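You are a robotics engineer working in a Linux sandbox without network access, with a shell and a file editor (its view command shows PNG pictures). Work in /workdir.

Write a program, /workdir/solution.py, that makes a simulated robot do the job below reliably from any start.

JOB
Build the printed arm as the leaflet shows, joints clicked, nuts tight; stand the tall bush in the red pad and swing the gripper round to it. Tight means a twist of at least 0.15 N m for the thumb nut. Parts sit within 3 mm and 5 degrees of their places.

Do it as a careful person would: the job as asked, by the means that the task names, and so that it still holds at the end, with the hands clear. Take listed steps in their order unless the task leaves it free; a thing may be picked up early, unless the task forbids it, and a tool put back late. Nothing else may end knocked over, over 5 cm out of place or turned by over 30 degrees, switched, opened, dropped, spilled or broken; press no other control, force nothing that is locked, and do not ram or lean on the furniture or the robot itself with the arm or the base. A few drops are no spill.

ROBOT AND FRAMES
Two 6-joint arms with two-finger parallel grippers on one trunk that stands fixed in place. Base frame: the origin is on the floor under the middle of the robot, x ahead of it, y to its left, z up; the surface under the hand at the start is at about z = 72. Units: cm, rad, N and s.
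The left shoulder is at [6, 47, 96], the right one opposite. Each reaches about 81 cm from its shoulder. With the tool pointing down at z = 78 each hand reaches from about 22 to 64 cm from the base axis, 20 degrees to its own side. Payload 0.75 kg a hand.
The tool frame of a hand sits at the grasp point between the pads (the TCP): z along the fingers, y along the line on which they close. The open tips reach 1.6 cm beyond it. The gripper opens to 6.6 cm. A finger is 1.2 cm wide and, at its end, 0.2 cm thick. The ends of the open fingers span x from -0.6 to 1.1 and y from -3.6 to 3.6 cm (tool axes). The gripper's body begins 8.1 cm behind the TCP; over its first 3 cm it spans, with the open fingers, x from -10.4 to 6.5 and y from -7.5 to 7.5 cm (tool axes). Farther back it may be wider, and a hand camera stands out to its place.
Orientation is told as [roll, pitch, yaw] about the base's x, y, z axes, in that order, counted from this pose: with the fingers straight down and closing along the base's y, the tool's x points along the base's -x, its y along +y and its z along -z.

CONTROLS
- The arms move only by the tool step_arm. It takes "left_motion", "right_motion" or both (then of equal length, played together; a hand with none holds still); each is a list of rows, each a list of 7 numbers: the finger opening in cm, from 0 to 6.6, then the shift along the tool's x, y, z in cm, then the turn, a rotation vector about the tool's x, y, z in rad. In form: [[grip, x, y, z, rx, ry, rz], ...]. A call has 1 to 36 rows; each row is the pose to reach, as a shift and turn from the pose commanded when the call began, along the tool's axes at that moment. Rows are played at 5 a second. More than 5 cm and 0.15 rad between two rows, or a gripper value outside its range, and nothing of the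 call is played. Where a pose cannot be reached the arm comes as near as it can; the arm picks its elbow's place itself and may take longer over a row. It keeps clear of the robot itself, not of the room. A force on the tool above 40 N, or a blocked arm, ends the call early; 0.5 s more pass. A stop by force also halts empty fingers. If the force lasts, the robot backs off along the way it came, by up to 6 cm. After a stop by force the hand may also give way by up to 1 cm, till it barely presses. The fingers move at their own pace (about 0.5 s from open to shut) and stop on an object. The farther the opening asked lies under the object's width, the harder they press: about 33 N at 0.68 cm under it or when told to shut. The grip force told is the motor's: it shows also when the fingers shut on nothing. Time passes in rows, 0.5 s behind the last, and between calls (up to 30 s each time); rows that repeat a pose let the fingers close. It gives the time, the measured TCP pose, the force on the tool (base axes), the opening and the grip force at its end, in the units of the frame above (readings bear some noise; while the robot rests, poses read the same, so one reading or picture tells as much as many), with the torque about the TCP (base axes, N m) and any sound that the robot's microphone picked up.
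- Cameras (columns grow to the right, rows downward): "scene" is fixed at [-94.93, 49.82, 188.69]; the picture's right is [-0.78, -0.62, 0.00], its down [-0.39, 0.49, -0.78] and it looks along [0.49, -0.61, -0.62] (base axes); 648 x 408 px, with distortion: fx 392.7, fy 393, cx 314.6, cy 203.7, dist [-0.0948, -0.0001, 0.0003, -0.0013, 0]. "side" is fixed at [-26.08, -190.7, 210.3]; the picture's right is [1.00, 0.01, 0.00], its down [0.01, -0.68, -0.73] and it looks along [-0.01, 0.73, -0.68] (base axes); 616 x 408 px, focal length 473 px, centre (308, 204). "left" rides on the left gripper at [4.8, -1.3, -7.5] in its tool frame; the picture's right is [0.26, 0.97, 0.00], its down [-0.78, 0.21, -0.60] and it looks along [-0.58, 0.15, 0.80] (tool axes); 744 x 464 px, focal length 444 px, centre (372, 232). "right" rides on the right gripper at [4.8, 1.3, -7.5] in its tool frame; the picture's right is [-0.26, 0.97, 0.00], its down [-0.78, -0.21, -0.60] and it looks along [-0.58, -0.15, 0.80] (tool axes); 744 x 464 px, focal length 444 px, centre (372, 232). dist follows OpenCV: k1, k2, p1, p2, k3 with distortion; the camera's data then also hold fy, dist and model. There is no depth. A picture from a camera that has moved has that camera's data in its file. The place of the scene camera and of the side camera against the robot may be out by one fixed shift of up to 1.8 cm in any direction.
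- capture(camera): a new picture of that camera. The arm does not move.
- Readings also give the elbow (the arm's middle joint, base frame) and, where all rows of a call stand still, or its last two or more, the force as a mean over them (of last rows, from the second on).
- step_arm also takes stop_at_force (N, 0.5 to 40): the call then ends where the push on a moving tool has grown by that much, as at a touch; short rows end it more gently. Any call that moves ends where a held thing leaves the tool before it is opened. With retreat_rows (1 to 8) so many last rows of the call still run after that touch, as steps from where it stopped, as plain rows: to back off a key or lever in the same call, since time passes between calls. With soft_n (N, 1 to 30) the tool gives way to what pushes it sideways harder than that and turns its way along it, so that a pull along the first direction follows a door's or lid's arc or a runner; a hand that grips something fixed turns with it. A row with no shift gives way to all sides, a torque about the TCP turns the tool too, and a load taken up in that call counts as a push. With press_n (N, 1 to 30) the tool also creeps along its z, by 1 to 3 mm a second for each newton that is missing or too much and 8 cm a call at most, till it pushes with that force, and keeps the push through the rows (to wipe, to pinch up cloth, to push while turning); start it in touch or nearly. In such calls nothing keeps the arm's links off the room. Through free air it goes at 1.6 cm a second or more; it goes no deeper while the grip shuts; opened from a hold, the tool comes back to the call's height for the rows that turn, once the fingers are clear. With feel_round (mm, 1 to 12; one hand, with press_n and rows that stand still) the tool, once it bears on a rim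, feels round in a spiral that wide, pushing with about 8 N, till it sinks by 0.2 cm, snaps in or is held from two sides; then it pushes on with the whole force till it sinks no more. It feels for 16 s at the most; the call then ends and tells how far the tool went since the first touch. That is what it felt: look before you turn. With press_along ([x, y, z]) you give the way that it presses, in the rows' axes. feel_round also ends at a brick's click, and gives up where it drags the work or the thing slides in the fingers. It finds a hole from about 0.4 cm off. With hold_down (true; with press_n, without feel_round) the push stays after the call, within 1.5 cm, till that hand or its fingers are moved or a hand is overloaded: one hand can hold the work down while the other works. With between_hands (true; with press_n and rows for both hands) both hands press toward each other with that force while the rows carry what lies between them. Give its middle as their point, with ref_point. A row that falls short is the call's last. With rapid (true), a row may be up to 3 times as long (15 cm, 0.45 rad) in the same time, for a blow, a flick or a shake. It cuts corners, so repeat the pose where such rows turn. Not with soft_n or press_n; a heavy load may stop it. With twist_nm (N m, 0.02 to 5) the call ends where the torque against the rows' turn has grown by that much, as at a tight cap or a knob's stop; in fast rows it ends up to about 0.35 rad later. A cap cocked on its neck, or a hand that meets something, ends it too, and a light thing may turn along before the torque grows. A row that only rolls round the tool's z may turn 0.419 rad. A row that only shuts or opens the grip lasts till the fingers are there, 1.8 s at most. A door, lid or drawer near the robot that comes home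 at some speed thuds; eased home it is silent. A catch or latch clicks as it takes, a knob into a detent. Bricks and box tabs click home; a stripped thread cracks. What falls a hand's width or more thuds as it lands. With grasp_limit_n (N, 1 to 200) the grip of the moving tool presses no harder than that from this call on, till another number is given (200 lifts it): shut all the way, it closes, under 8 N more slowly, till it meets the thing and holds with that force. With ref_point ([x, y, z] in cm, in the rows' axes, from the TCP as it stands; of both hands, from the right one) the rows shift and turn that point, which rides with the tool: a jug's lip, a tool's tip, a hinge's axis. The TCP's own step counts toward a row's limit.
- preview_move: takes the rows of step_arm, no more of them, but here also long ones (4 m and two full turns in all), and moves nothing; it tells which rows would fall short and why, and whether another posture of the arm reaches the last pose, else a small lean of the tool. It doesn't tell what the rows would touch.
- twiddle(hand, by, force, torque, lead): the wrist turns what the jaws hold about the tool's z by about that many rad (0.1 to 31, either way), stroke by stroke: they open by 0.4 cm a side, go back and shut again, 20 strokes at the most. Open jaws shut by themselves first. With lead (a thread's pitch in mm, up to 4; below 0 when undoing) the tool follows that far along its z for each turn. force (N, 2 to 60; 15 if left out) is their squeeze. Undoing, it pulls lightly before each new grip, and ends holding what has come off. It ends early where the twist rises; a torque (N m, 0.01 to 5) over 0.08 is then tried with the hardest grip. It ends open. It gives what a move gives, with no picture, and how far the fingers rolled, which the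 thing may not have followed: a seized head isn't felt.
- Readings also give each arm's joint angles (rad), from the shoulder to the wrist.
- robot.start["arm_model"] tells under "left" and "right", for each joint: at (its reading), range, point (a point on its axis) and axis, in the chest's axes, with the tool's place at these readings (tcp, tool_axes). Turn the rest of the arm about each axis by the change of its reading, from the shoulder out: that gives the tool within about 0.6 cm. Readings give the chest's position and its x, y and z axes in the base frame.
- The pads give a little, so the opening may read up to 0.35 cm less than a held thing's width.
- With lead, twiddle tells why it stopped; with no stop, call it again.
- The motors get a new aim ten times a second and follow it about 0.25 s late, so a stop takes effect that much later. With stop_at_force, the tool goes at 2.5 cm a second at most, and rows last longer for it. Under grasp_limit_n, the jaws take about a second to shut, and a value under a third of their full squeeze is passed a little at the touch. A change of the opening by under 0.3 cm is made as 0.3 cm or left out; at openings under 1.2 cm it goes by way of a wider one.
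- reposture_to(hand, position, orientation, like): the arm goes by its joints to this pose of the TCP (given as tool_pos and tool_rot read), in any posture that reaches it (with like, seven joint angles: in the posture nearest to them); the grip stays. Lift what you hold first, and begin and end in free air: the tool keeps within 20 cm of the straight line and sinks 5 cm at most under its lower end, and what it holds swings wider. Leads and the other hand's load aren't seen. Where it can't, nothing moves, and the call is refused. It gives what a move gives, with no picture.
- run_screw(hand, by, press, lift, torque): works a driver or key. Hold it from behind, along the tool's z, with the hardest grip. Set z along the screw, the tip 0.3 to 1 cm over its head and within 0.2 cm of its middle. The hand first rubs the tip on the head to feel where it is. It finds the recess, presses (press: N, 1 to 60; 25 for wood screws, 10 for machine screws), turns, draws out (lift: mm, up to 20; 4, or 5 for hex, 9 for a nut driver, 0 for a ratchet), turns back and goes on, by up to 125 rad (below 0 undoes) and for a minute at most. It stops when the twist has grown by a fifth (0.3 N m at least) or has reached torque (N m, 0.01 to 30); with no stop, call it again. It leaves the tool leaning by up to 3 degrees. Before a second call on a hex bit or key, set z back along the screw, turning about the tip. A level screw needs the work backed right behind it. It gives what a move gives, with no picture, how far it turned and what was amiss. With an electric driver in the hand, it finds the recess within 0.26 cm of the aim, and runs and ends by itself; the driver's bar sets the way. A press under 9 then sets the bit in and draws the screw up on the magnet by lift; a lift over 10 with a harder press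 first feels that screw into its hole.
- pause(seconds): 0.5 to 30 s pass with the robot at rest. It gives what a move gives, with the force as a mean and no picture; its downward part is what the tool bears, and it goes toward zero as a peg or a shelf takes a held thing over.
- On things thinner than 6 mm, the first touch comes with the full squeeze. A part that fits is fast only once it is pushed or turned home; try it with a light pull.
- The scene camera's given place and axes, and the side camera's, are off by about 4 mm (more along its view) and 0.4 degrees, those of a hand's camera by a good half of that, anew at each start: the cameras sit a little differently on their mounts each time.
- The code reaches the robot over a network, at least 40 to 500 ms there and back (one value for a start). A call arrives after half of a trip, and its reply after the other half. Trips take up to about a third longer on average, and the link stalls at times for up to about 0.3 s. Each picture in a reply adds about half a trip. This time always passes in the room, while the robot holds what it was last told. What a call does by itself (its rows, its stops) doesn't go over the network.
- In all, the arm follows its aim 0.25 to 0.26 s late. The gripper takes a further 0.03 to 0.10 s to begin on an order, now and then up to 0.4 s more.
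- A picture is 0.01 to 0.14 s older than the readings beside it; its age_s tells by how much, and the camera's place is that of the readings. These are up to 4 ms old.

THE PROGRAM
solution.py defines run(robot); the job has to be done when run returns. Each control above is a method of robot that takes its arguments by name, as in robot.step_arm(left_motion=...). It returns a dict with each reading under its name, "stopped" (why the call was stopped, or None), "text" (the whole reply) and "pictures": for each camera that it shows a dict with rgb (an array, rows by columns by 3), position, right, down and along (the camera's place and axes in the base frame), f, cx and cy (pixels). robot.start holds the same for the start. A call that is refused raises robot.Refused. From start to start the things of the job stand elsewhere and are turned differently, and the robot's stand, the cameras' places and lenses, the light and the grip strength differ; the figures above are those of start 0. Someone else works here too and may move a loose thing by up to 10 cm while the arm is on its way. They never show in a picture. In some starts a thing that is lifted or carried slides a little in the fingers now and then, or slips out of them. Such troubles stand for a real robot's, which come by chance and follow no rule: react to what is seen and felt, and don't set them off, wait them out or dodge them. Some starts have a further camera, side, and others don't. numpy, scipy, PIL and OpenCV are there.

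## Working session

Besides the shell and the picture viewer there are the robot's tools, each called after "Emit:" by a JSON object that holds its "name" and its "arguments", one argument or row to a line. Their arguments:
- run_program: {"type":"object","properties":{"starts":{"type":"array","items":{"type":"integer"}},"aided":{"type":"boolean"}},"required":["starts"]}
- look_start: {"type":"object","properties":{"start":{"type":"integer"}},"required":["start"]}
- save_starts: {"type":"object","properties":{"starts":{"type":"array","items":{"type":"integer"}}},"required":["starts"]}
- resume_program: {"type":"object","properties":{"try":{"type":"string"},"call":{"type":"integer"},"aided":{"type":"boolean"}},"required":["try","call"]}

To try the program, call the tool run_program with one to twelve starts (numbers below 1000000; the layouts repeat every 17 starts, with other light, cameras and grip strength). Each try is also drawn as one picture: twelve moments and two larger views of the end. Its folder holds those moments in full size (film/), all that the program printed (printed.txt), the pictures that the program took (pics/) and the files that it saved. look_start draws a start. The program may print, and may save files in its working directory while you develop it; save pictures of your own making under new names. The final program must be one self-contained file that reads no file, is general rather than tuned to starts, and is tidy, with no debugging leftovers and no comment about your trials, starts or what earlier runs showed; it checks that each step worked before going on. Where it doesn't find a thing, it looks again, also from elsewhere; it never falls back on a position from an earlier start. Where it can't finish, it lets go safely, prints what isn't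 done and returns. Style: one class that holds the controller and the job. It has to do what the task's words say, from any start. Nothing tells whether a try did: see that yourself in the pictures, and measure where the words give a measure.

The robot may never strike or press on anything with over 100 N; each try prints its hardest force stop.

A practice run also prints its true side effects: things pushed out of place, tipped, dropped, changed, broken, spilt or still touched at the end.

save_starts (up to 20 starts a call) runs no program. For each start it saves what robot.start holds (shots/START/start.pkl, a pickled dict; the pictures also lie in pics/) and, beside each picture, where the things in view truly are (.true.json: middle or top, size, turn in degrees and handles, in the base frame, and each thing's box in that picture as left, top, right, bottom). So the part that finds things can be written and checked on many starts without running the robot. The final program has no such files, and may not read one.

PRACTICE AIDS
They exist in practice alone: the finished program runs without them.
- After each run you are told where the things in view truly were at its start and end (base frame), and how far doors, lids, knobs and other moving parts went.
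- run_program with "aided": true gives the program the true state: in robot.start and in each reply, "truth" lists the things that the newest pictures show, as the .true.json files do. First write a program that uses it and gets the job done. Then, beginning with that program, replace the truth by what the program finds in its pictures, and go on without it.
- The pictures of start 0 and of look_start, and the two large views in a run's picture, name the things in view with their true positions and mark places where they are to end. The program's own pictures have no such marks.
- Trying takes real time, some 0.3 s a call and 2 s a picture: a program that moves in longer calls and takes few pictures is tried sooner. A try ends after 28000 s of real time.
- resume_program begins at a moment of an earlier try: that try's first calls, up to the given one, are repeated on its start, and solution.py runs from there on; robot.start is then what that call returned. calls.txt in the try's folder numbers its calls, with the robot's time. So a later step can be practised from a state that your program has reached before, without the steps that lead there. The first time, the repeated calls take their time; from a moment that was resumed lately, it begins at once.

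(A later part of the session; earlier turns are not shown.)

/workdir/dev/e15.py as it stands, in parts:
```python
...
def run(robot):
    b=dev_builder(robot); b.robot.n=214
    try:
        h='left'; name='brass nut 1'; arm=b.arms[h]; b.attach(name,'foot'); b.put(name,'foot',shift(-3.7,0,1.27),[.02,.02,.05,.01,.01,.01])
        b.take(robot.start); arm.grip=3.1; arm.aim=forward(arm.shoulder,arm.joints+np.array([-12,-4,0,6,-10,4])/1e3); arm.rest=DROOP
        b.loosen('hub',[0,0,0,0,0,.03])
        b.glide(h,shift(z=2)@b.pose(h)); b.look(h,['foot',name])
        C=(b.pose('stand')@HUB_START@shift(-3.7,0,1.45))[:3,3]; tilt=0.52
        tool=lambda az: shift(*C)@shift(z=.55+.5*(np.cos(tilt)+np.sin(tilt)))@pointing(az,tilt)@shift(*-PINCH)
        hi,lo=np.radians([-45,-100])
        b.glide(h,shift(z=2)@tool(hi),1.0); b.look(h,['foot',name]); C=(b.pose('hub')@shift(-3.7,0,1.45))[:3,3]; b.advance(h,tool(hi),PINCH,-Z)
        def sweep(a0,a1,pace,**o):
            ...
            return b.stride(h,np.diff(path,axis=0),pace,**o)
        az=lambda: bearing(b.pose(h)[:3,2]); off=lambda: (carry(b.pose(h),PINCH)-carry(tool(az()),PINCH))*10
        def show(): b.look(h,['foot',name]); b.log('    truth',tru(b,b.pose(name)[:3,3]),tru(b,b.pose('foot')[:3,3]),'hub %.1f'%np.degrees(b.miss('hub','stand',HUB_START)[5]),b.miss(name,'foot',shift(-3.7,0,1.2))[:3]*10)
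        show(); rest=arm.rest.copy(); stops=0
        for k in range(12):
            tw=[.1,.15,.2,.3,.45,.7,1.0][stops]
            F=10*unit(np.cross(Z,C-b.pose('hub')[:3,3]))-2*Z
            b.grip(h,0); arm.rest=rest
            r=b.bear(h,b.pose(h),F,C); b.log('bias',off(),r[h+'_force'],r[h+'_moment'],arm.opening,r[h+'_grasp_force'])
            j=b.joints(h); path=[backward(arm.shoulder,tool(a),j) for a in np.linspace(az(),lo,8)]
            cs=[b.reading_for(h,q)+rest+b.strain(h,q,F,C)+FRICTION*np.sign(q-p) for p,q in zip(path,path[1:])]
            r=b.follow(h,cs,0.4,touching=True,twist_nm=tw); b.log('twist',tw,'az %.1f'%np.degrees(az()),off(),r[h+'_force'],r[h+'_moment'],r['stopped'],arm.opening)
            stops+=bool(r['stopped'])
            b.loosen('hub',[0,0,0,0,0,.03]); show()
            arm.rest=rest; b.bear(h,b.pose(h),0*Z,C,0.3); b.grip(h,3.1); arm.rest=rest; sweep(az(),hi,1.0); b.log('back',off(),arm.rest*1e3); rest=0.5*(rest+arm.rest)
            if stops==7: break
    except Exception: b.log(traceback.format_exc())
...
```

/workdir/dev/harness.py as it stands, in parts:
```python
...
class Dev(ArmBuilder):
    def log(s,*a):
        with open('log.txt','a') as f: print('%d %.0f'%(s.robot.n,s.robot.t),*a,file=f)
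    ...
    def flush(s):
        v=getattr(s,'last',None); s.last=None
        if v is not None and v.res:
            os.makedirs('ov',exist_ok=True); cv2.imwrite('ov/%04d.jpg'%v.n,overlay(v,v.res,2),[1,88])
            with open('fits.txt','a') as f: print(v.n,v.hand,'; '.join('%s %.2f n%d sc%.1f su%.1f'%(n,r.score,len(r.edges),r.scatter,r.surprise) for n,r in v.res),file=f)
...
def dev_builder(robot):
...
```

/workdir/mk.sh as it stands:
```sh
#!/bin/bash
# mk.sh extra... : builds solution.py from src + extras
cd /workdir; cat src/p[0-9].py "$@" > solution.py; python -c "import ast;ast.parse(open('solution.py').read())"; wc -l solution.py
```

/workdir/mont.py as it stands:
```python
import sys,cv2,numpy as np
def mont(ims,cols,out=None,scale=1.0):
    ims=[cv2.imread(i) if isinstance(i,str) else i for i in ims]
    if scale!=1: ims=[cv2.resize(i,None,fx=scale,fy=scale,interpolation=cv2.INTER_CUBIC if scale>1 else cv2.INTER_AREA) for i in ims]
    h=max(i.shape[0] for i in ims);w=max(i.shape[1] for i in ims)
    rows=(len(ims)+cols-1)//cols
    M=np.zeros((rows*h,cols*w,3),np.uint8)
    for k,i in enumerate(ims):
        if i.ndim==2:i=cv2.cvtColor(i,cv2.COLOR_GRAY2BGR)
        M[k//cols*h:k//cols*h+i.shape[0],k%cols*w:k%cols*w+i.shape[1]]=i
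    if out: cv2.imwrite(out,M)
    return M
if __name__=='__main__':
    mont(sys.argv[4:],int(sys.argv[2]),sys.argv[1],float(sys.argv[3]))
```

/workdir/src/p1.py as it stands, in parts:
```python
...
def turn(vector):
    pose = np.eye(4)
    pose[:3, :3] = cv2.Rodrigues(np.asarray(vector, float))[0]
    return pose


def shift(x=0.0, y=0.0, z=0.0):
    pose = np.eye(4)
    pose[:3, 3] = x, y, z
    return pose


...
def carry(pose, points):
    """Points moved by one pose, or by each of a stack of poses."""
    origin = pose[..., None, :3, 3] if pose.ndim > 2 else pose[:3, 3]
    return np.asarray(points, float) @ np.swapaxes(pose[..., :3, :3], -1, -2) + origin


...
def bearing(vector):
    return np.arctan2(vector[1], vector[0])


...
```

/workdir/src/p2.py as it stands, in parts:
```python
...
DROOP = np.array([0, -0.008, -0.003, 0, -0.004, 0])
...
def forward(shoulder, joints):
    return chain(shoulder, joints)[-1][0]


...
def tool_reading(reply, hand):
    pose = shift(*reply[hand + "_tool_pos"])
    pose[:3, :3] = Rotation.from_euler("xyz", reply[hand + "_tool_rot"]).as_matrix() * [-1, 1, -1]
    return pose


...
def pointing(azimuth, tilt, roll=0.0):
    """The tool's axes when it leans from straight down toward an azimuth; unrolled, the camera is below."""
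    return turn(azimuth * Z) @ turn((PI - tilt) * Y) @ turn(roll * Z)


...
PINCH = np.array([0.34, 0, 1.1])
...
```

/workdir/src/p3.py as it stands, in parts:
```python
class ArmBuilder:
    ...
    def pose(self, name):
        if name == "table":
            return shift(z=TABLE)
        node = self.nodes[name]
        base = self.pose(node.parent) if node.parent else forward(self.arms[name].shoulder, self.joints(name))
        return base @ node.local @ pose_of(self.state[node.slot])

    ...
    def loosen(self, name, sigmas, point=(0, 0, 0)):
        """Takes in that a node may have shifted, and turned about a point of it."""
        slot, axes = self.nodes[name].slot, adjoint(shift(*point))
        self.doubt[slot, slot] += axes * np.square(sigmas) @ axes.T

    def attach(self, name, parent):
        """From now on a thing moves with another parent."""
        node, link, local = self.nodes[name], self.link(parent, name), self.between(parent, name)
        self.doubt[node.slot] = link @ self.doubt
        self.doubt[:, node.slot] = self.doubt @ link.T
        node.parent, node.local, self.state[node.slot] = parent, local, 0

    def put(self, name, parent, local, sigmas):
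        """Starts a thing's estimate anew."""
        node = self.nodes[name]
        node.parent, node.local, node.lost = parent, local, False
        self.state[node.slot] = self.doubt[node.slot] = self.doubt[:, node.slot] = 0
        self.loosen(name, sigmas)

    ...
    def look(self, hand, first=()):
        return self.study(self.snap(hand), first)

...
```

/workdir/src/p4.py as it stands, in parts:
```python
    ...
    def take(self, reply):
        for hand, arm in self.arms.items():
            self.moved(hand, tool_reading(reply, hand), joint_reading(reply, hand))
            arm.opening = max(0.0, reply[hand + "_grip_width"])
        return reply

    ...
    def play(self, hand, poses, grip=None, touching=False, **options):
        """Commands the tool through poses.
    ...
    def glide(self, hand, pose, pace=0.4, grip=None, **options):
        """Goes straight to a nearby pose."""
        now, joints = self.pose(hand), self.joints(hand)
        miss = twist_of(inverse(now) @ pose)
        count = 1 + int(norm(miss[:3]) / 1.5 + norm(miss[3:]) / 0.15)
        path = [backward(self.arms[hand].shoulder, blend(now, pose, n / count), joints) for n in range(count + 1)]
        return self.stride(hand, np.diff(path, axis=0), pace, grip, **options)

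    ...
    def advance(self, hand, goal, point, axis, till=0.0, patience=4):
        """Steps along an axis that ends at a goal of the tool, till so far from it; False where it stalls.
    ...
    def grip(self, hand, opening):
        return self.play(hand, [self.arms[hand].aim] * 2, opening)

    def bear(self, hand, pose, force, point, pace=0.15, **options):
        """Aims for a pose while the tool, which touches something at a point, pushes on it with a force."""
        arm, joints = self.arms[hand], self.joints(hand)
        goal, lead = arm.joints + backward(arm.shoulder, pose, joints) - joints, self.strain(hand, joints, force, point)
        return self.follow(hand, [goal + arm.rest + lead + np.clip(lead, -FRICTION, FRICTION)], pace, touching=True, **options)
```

```bash
cd /workdir; grep -v adv runs/021_start0/log.txt | cut -c1-260
```

```text
227 558     truth ([51.7, 4.1, 86.2], 98.0) ([52.5, 0.4, 85.4], -77.0) hub -2.6 [-0.27 -0.06  0.38]
229 564 bias [-2.11  2.46  0.24] [18.8, -6.4, 7.7] [0.35, -0.17, 0.02] 2.05 32.8
230 574 twist 0.1 az -101.2 [-0.83  2.46  0.33] [-11.3, 16.0, 2.5] [0.15, -0.44, 0.23] None 2.05
231 574     truth ([51.5, 4.1, 86.2], 38.0) ([52.5, 0.5, 85.4], -75.0) hub -0.7 [-0.34 -0.12  0.43]
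234 582 back [-0.51 -0.13 -4.65] [ -1.44 -18.18  -2.46   6.55  -8.05  -3.58]
236 587 bias [-0.57 -0.19 -3.79] [13.3, -1.9, 1.1] [-0.04, -0.52, 0.03] 2.05 32.9
237 596 twist 0.1 az -100.1 [-1.61  0.04 -3.4 ] [-5.7, 10.5, -0.2] [0.08, -0.34, 0.18] None 2.05
238 596     truth ([51.5, 4.1, 86.2], -20.0) ([52.5, 0.5, 85.4], -75.0) hub -0.6 [-0.37 -0.1   0.48]
241 604 back [ 0.58 -0.23 -0.96] [  0.4  -16.29  -2.53  -3.04  -7.28   7.09]
243 609 bias [-1.02  0.01 -0.81] [13.5, -0.7, 1.2] [-0.05, -0.53, -0.02] 2.06 32.8
244 618 twist 0.1 az -100.3 [-1.58 -0.07 -0.72] [-8.1, 13.4, 0.5] [0.12, -0.39, 0.17] None 2.06
245 618     truth ([51.5, 4.1, 86.1], -77.0) ([52.5, 0.5, 85.4], -75.0) hub -0.4 [-0.39 -0.1   0.5 ]
248 626 back [ 1.16 -0.07 -0.62] [ -1.21 -16.52  -4.06   1.25  -3.81  -1.47]
250 630 bias [-0.57 -0.51 -0.81] [7.7, 4.2, 0.7] [-0.08, -0.56, 0.01] 2.08 32.7
251 638 twist 0.1 az -100.4 [-1.92 -0.76 -0.66] [-9.2, 13.5, 0.7] [-0.02, -0.45, 0.16] None 2.08
252 638     truth ([51.5, 4.1, 86.1], -135.0) ([52.5, 0.5, 85.4], -75.0) hub -0.6 [-0.41 -0.12  0.5 ]
255 646 back [1.56 0.29 0.82] [ -2.39 -13.12  -9.04   2.17   2.64  -3.01]
257 651 bias [-0.52 -0.52  1.08] [3.7, 8.4, -0.3] [0.04, -0.65, -0.05] 2.08 33.2
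258 661 twist 0.1 az -100.3 [-1.69 -0.96  0.74] [-9.1, 14.6, -0.4] [0.14, -0.42, 0.16] None 2.08
259 661     truth ([51.5, 4.1, 86.1], 168.0) ([52.5, 0.5, 85.4], -75.0) hub -0.3 [-0.43 -0.12  0.48]
262 669 back [ 0.54 -0.   -0.06] [ -1.76 -12.29 -13.35   2.64   6.42  -1.07]
264 674 bias [-1.22 -0.02  0.32] [7.2, 5.3, -0.5] [-0.23, -0.38, 0.05] 2.08 33.0
265 683 twist 0.1 az -100.9 [-1.48  0.69  0.31] [-2.1, 10.3, 0.5] [0.17, -0.42, 0.24] None 2.03
266 683     truth ([51.5, 4.1, 86.1], 127.0) ([52.5, 0.5, 85.4], -75.0) hub -0.2 [-0.44 -0.12  0.46]
269 691 back [ 0.76 -0.87 -0.24] [ -0.11 -18.66  -0.6   -1.08  -6.33   1.61]
271 696 bias [-1.1  -0.73 -0.04] [13.0, -1.0, 0.4] [0.09, 0.01, 0.09] 2.05 32.9
272 701    ! step_arm stopped in row 13 (left hand): the torque grew by the amount asked; the commanded pose is now the measured one ['stopped in row 13 (left hand)']
272 701 twist 0.1 az -76.3 [-1.81  2.01  0.08] [8.2, -5.0, 2.2] [-0.02, 0.25, -0.15] stopped in row 13 (left hand): the torque grew by the amount asked; the commanded pose is now the measured one 2.03
273 701     truth ([51.5, 4.1, 86.1], 122.0) ([52.5, 0.5, 85.4], -75.0) hub 0.0 [-0.44 -0.15  0.42]
276 707 back [ 1.36 -1.65  5.89] [-0.06 -9.24 -1.07 -2.6  -1.71 11.58]
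278 712 bias [-0.17 -1.8   6.1 ] [8.4, 3.1, -0.8] [-0.09, -0.56, 0.02] 2.02 33.3
279 714    ! step_arm stopped in row 4 (left hand): the torque grew by the amount asked; the commanded pose is now the measured one ['stopped in row 4 (left hand)']
279 714 twist 0.15 az -49.3 [-0.09 -2.22  6.59] [5.3, -5.4, 1.4] [0.07, 0.23, -0.05] stopped in row 4 (left hand): the torque grew by the amount asked; the commanded pose is now the measured one 2.02
280 714     truth ([51.5, 4.1, 86.1], 119.0) ([52.5, 0.5, 85.4], -75.0) hub -0.6 [-0.43 -0.15  0.42]
283 720 back [ 1.57 -2.3   8.56] [ 1.19  1.51 -6.4  -8.41  7.54 11.15]
285 724 bias [-37.59 -35.39   3.75] [-4.0, 5.5, 1.4] [-0.15, -0.27, -0.02] 0.0 25.0
286 730 twist 0.2 az -107.6 [-38.7  -32.37  -1.21] [-16.3, 12.8, -0.6] [0.02, -0.07, 0.02] None 0.0
287 730     truth ([51.6, 4.1, 86.1], 118.0) ([52.5, 0.5, 85.4], -76.0) hub -1.6 [-0.43 -0.15  0.42]
290 737 back [-0.01 -0.08 -0.8 ] [ 1.94 -7.97 -3.29 -7.27 -1.19 11.  ]
292 742 bias [-1.14  0.18 -0.8 ] [17.7, -5.3, 4.1] [0.4, -0.19, 0.05] 2.03 33.1
293 749    ! step_arm stopped in row 16 (left hand): the torque grew by the amount asked; the commanded pose is now the measured one ['stopped in row 16 (left hand)']
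293 749 twist 0.2 az -84.3 [-1.71  0.95 -0.16] [6.6, -3.8, 1.2] [0.22, 0.07, -0.09] stopped in row 16 (left hand): the torque grew by the amount asked; the commanded pose is now the measured one 2.05
294 749     truth ([51.5, 4.1, 86.1], 118.0) ([52.5, 0.5, 85.4], -75.0) hub -0.2 [-0.43 -0.17  0.39]
297 755 back [0.93 1.04 0.33] [ 0.04 -4.86 -7.08 -9.74  2.64 21.58]
299 760 bias [-1.93 -0.18  0.21] [3.5, 8.7, -0.3] [-0.29, -0.33, -0.07] 2.05 32.9
300 768 twist 0.3 az -100.5 [-2.2  -1.56  0.52] [-10.2, 14.3, -0.6] [0.05, -0.49, 0.27] None 2.06
301 768     truth ([51.5, 4.1, 86.1], 116.0) ([52.5, 0.5, 85.4], -75.0) hub -0.2 [-0.44 -0.18  0.37]
304 776 back [ 1.09 -0.24  0.02] [ 0.6  -6.52 -6.76 -7.75  5.7  15.02]
306 781 bias [-0.86 -0.86 -0.  ] [5.9, 6.0, 0.8] [-0.22, -0.36, -0.08] 2.03 32.9
307 788 twist 0.3 az -100.0 [-2.12 -1.25  0.4 ] [-9.5, 14.4, -0.2] [0.05, -0.41, 0.29] None 2.08
308 788     truth ([51.5, 4.1, 86.1], 115.0) ([52.5, 0.5, 85.4], -75.0) hub -0.4 [-0.44 -0.18  0.35]
311 796 back [ 0.98 -0.25  0.39] [ 1.41 -7.48 -4.12 -8.19  2.94 18.9 ]
```

```bash
cd /workdir; python - <<'E'
import json,numpy as np,glob
np.set_printoptions(linewidth=200,suppress=True,precision=0)
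for l in open('runs/021_start0/leads.txt'):
    n,h,t,ld,rows,j,dj,lead,rest=json.loads(l)
    if t and rows>10: print(n,rows,np.array(j)*1e3,np.array(lead)*1e3)
E
python mont.py v/a.png 2 0.6 runs/021_start0/ov/0{259,301}.jpg; ls runs/021_start0/pics | tr '\n' ' '
```

```text
229 12 [-738.  706. 1212.  -37.  717.  134.] [-73.   5.   9. -25.  16.  -3.]
230 22 [-597.  986.  672. -489. 1328. 1301.] [-71.  12.  -8. -24.  14.   3.]
236 11 [-741.  732. 1170.  -28.  757.  127.] [-74.   2.   6. -24.  15.  -1.]
237 22 [-602.  984.  689. -485. 1306. 1300.] [-66.  10. -22. -25.  31.   1.]
243 11 [-743.  723. 1178.  -19.  752.  115.] [-74.   5.   0. -24.  21.  -3.]
244 22 [-600.  981.  686. -489. 1311. 1307.] [-67.  10. -18. -23.  24.  -3.]
250 11 [-741.  726. 1173.  -28.  755.  131.] [-74.   2.   4. -25.  16.  -6.]
251 22 [-603.  986.  674. -483. 1318. 1298.] [-64.   5.  -7. -29.  18.   3.]
257 12 [-742.  724. 1170.  -25.  760.  126.] [-74.  -1.  12. -27.   9.  -8.]
258 22 [-602.  985.  672. -483. 1320. 1294.] [-65.   7.  -7. -28.  20.   5.]
264 11 [-742.  721. 1177.  -23.  755.  116.] [-74.   2.   4. -26.  16.  -3.]
265 22 [-599.  988.  667. -485. 1329. 1282.] [-69.   4.  -5. -25.  15.  18.]
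271 11 [-742.  727. 1166.  -26.  766.  113.] [-73.   1.   4. -25.  17.   6.]
272 22 [-643.  798. 1033. -393.  969.  893.] [0. 0. 0. 0. 0. 0.]
278 11 [-743.  717. 1169.  -22.  759.  104.] [-73.   4.   9. -34.  17.   8.]
279 23 [-726.  720. 1161.  -99.  768.  224.] [0. 0. 0. 0. 0. 0.]
285 11 [-818.  715. 1177.  -38.  759.   99.] [  3.   7.   1. -20.   9.  22.]
286 22 [-670.  989.  675. -507. 1337. 1299.] [  5.  11.  -8. -10.   8.  10.]
292 11 [-742.  726. 1171.  -22.  762.  118.] [-70.   9.   7. -34.  20.  11.]
293 22 [-626.  845.  944. -437. 1068. 1035.] [0. 0. 0. 0. 0. 0.]
299 12 [-742.  723. 1173.  -24.  761.  119.] [-72.  10.   7. -33.  18.   6.]
300 23 [-600.  983.  680. -494. 1314. 1304.] [-65.  18. -15. -25.  30.  13.]
306 11 [-742.  725. 1171.  -25.  757.  126.] [-71.   9.   7. -35.  21.  10.]
307 22 [-600.  978.  690. -492. 1306. 1299.] [-64.  23. -25. -27.  39.  18.]
260_left.json 260_left.png 263_left.json 263_left.png 272_left.json 272_left.png 276_left.json 276_left.png 284_left.json 284_left.png 292_left.json 292_left.png 300_left.json 300_left.png 307_left.json 307_left.png 315_left.json 315_left.png 322_left.json 322_left.png 330_left.json 330_left.png 337_left.json 337_left.png 344_left.json 344_left.png 352_left.json 352_left.png 359_left.json 359_left.png 
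```

View /workdir/v/a.png

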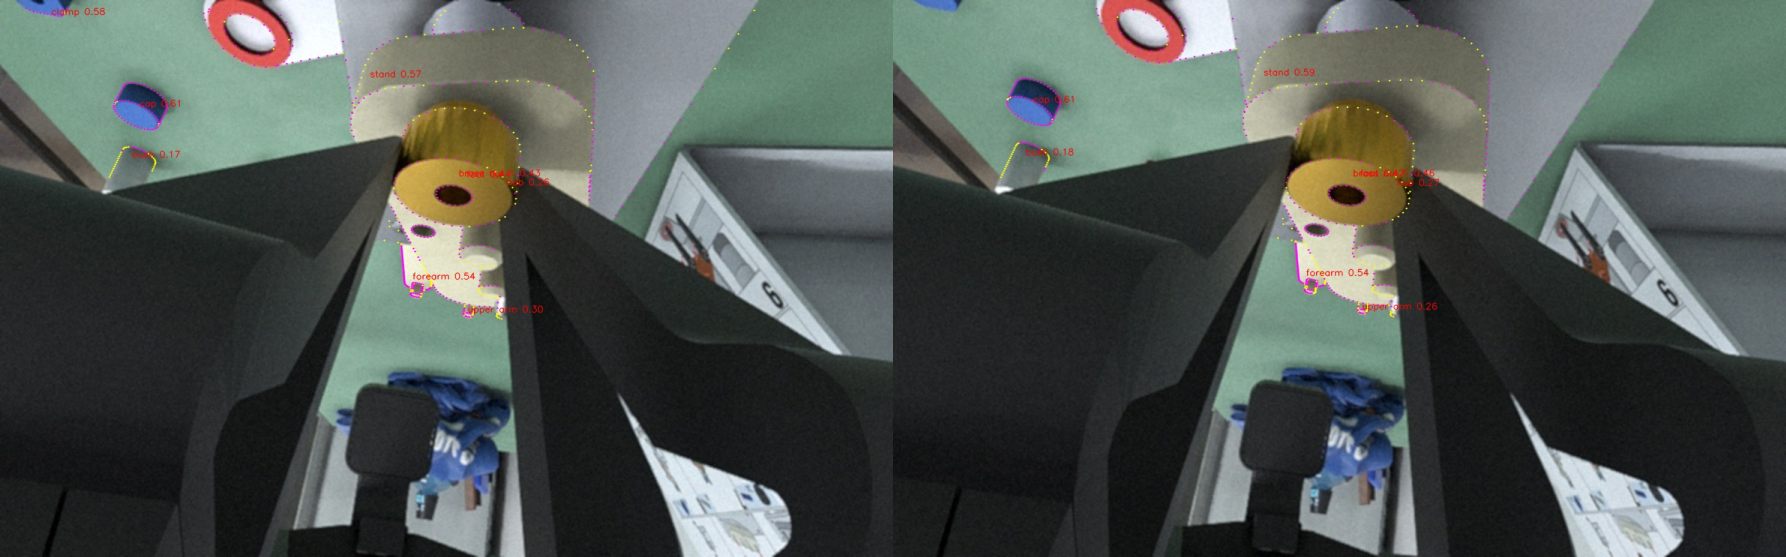

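```bash
cd /workdir; cat > dev/e16.py <<'E'
def tru(b,near):
    t=min(b.robot.truth,key=lambda t:norm(np.subtract(t['centre'],near))) if b.robot.truth else None
    return t and (t['centre'],t.get('yaw'))
def run(robot):
    b=dev_builder(robot); b.robot.n=311
    try:
        h='left'; name='brass nut 1'; arm=b.arms[h]; b.attach(name,'foot'); b.put(name,'foot',shift(-3.7,0,1.2),[.02,.02,.02,.01,.01,.01])
        b.take(robot.start); arm.grip=3.1; arm.aim=forward(arm.shoulder,arm.joints+np.array([-1,-8,-4,-8,3,17])/1e3); arm.rest=DROOP
        b.loosen('hub',[0,0,0,0,0,.03]); b.look(h,['foot',name]); b.log(b.robot.truth)
        C=(b.pose('hub')@shift(-3.7,0,1.4))[:3,3]; tilt=0.52
        tool=lambda az: shift(*C)@shift(z=.4+.5*(np.cos(tilt)+np.sin(tilt)))@pointing(az,tilt)@shift(*-PINCH)
        az=lambda: bearing(b.pose(h)[:3,2]); off=lambda: (carry(b.pose(h),PINCH)-carry(tool(az()),PINCH))*10
        def show(): b.look(h,['foot',name]); b.log('    truth',tru(b,b.pose(name)[:3,3]),tru(b,b.pose('foot')[:3,3]))
        def home(a): b.grip(h,3.1); b.glide(h,shift(z=1.2)@b.pose(h)); b.glide(h,shift(z=1.2)@tool(a),1.0); b.advance(h,tool(a),PINCH,-Z)
        for lim in (200,15):
            home(np.radians(-60)); b.play(h,[arm.aim]*5,0,grasp_limit_n=lim); P=b.pose(h)
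            for F in (5,10,15,20,25,30,35):
                r=b.bear(h,P,F*Z,C); b.log(lim,'pull',F,off(),r[h+'_force'],arm.opening,r[h+'_grasp_force'])
                r=b.take(b.robot.pause(seconds=2)); b.log('      later',off(),r[h+'_force'])
                if off()[2]>8: break
            b.bear(h,shift(z=1)@b.pose(h),0*Z,C,0.3)
        # torque at rest for small twists, both ways
        home(np.radians(-75)); b.play(h,[arm.aim]*3,0,grasp_limit_n=200); show(); A=arm.aim; c=carry(tool_reading(b.robot.pause(seconds=.5),h),PINCH)
        for a in (-1,-2,-3,-4,-6,-8,-12,-16):
            r=b.play(h,[shift(*c)@turn(np.radians(a)*Z)@shift(*-c)@A],touching=True); z=b.pose(h)[:3,2]; b.log('twist',a,'az %.2f'%np.degrees(az()),r[h+'_moment'],'mz %.3f'%(z@r[h+'_moment']),(b.lead(h)*1e3).round())
        for k in range(3): r=b.take(b.robot.pause(seconds=1)); b.log('  rest','az %.2f'%np.degrees(az()),r[h+'_moment'],'mz %.3f'%(z@r[h+'_moment']))
        show()
        for a in (-15,-14,-13,-12,-10,-8,-6,-4,0):
            r=b.play(h,[shift(*c)@turn(np.radians(a)*Z)@shift(*-c)@A],touching=True); z=b.pose(h)[:3,2]; b.log('twist',a,'az %.2f'%np.degrees(az()),r[h+'_moment'],'mz %.3f'%(z@r[h+'_moment']),(b.lead(h)*1e3).round())
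        show()
    except Exception: b.log(traceback.format_exc())
    b.flush()
E
./mk.sh dev/harness.py dev/e16.py
```

```text
1509 solution.py
```

Emit:
{"name": "resume_program", "arguments": {
  "try": "021_start0",
  "call": 311,
  "aided": true
}}

```text
start 0: the program ran to its end; ended at 941 s after 82 calls; force stops 0; side effects: arm nut1 is still touched; picture: runs/022_start0/film.png
truly, at the start (base frame, cm): arm foot middle [55.3, 15.9, 73.2], turned -66.0 degrees; gear motor middle [43.8, 7.7, 73.9], turned -120.0 degrees; motor clamp middle [31.3, -3.5, 72.5], turned -93.0 degrees; tall bush middle [29.1, -19.5, 73.8], turned -100.0 degrees; arm column middle [63.6, 7.4, 76.6], turned -106.0 degrees; shoulder bracket middle [67.9, 16.5, 75.6], turned -92.0 degrees; upper arm middle [55.1, -27.5, 73.6], turned -90.0 degrees; forearm middle [48.8, -25.5, 73.2], turned -12.0 degrees; elbow cap middle [32.5, -13.1, 72.7], turned -96.0 degrees; gripper body middle [38.9, -21.4, 73.2], turned -101.0 degrees; gripper finger middle [37.1, -28.5, 72.6], turned -93.0 degrees; gripper finger middle [37.1, -32.9, 72.6], turned -78.0 degrees; thumb nut middle [40.7, 29.3, 72.7], turned 143.0 degrees; thumb nut middle [35.4, 8.6, 72.7], turned -177.0 degrees; thumb nut middle [41.4, 22.0, 72.7], turned -163.0 degrees; thumb nut middle [35.8, 20.8, 72.7], turned -177.0 degrees
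truly, at the end (base frame, cm): arm foot middle [52.5, 0.5, 85.4], turned -79.0 degrees; gear motor middle [43.8, 7.7, 73.9], turned -120.0 degrees; motor clamp middle [31.3, -3.5, 72.5], turned -93.0 degrees; tall bush middle [29.1, -19.5, 73.8], turned -100.0 degrees; arm column middle [63.6, 7.4, 76.6], turned -106.0 degrees; shoulder bracket middle [67.9, 16.5, 75.6], turned -92.0 degrees; upper arm middle [55.1, -27.5, 73.6], turned -90.0 degrees; forearm middle [48.8, -25.5, 73.2], turned -12.0 degrees; elbow cap middle [32.5, -13.1, 72.7], turned -96.0 degrees; gripper body middle [38.9, -21.4, 73.2], turned -101.0 degrees; gripper finger middle [37.1, -28.5, 72.6], turned -93.0 degrees; gripper finger middle [37.1, -32.9, 72.6], turned -78.0 degrees; thumb nut middle [40.7, 29.3, 72.7], turned 143.0 degrees; thumb nut middle [51.8, 4.1, 86.1], turned 113.0 degrees; thumb nut middle [41.4, 22.0, 72.7], turned -163.0 degrees; thumb nut middle [35.8, 20.8, 72.7], turned -177.0 degrees
```

```bash
cd /workdir; grep -v adv runs/022_start0/log.txt | cut -c1-700
```

```text
312 0 [{'name': 'arm foot', 'centre': [52.5, 0.5, 85.4], 'size': [9.7, 4.5, 2.5], 'yaw': -75.0, 'tilt': 0, 'foot_top_z': [84.2, 86.7]}, {'name': 'gear motor', 'centre': [43.8, 7.7, 73.9], 'size': [5.0, 3.7, 9.6], 'yaw': -120.0, 'tilt': 89, 'foot_top_z': [71.8, 75.9]}, {'name': 'motor clamp', 'centre': [31.3, -3.5, 72.5], 'size': [6.8, 2.2, 1.0], 'yaw': -93.0, 'tilt': 0, 'foot_top_z': [72.0, 73.0]}, {'name': 'tall bush', 'centre': [29.1, -19.5, 73.8], 'size': [2.1, 2.1, 3.6], 'yaw': -100.0, 'tilt': 0, 'foot_top_z': [72.0, 75.6]}, {'name': 'arm column', 'centre': [63.6, 7.4, 76.6], 'size': [3.8, 2.4, 9.3], 'yaw': -106.0, 'tilt': 0, 'foot_top_z': [72.0, 81.3]}, {'name': 'shoulder bracket', 'cen
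324 817 200 pull 5 [ 0.91 -0.51  0.26] [14.6, -11.0, -3.7] 2.06 32.4
325 820       later [ 0.82 -0.42  0.37] [11.4, -9.7, -6.4]
326 821 200 pull 10 [ 0.83 -0.63  0.38] [5.9, -5.3, -13.9] 2.06 33.6
327 824       later [ 0.73 -0.53  0.48] [5.6, -4.4, -14.5]
328 826 200 pull 15 [ 0.73 -0.66  0.49] [11.3, -9.6, -16.4] 2.06 33.0
329 829       later [ 0.85 -0.67  0.51] [11.2, -8.3, -15.9]
330 831 200 pull 20 [ 0.86 -0.77  0.52] [6.7, -3.9, -20.7] 2.06 32.9
331 834       later [ 0.86 -0.77  0.62] [6.7, -4.1, -20.5]
332 836 200 pull 25 [ 1.14 -1.09  1.03] [4.9, -3.5, -23.8] 2.06 33.0
333 838       later [ 1.34 -1.19  1.53] [5.2, -4.0, -23.3]
334 840 200 pull 30 [ 1.76 -1.63  1.96] [8.2, -6.1, -26.0] 2.06 33.0
335 843       later [ 2.17 -1.95  2.58] [10.1, -8.2, -26.1]
336 845 200 pull 35 [ 3.07 -2.58  3.61] [7.7, -4.6, -29.4] 2.05 32.4
337 848       later [ 3.9  -2.8   4.85] [11.4, -7.9, -29.3]
348 869 15 pull 5 [ 2.01  1.73 -2.4 ] [4.4, -3.5, -11.1] 2.1 12.3
349 872       later [ 2.01  1.83 -2.2 ] [4.9, -2.8, -12.0]
350 874 15 pull 10 [ 2.    1.59 -1.48] [10.9, -8.0, -11.6] 2.11 12.7
351 877       later [ 2.21  1.28 -0.77] [5.8, -4.9, -14.6]
352 878 15 pull 15 [ 2.24  1.18 -0.55] [5.5, -2.5, -16.6] 2.08 16.1
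353 881       later [2.55 1.17 0.07] [5.1, -2.8, -17.2]
354 883 15 pull 20 [2.64 0.35 0.78] [-1.6, 1.7, -21.4] 2.08 16.3
355 886       later [ 3.25 -0.27  2.41] [1.3, -0.3, -19.8]
356 889    ! step_arm stopped in row 4 (left hand): the held thing left the tool; the commanded pose is now the measured one ['stopped in row 4 (left hand)']
356 889 15 pull 25 [ 13.62 -14.48  54.11] [-2.5, 2.1, -0.3] 0.0 26.3
357 892       later [ 13.62 -14.48  54.11] [-2.5, 1.0, -0.2]
370 911     truth ([51.7, 4.1, 86.1], 112.0) ([52.5, 0.5, 85.4], -78.0)
372 914 twist -1 az -75.80 [-0.01, -0.4, 0.16] mz 0.049 [ 0.  8. -1. -9.  3. 16.]
373 916 twist -2 az -77.30 [-0.04, -0.37, 0.19] mz 0.006 [-1.  6.  4. -6. -3.  7.]
374 917 twist -3 az -77.57 [0.04, -0.41, 0.22] mz 0.010 [-0. 11. -8. -5. 10.  8.]
375 918 twist -4 az -78.47 [-0.02, -0.37, 0.16] mz 0.037 [-0. 12. -9. -5. 11. 12.]
376 919 twist -6 az -80.84 [0.01, -0.41, 0.27] mz -0.036 [-2. 11. -6. -2.  6. 11.]
377 920 twist -8 az -82.98 [0.19, 0.08, 0.13] mz -0.141 [-2.  8. -2. -3.  2. 18.]
378 922 twist -12 az -85.95 [0.02, -0.29, 0.4] mz -0.206 [ -2.  18. -21.  -0.  20.  24.]
379 923 twist -16 az -90.21 [0.03, -0.29, 0.44] mz -0.242 [ -5.  16. -17.   2.  14.  28.]
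380 925   rest az -90.25 [-0.01, -0.11, 0.26] mz -0.173
381 926   rest az -90.19 [0.01, -0.13, 0.26] mz -0.163
382 929   rest az -90.29 [0.01, -0.21, 0.26] mz -0.124
383 929     truth ([51.8, 4.1, 86.1], 110.0) ([52.5, 0.5, 85.4], -79.0)
384 931 twist -15 az -89.73 [0.01, 0.2, -0.11] mz -0.002 [-6.  8. -2.  5. -0. -4.]
385 932 twist -14 az -89.20 [-0.02, 0.2, -0.17] mz 0.052 [ -5.   1.  14.  -1. -13.  -3.]
386 933 twist -13 az -88.46 [0.26, 0.14, -0.21] mz 0.119 [ -7.   1.  11.   4. -12. -14.]
387 934 twist -12 az -87.16 [0.07, 0.2, -0.22] mz 0.097 [ -5.   3.   9.   1.  -9. -12.]
388 935 twist -10 az -85.89 [0.01, 0.18, -0.28] mz 0.157 [ -6.  -1.  16.   5. -16. -20.]
389 937 twist -8 az -84.11 [0.02, 0.2, -0.33] mz 0.192 [ -6.  -3.  20.   3. -19. -24.]
390 938 twist -6 az -82.08 [0.02, 0.17, -0.36] mz 0.234 [ -5.  -3.  19.   1. -17. -25.]
391 939 twist -4 az -80.00 [0.12, 0.21, -0.41] mz 0.269 [ -3.  -4.  22.  -4. -19. -28.]
392 940 twist 0 az -76.45 [0.12, 0.14, -0.43] mz 0.323 [ -4.  -4.  20.   1. -18. -36.]
393 940     truth ([51.8, 4.1, 86.1], 113.0) ([52.5, 0.5, 85.4], -79.0)
```

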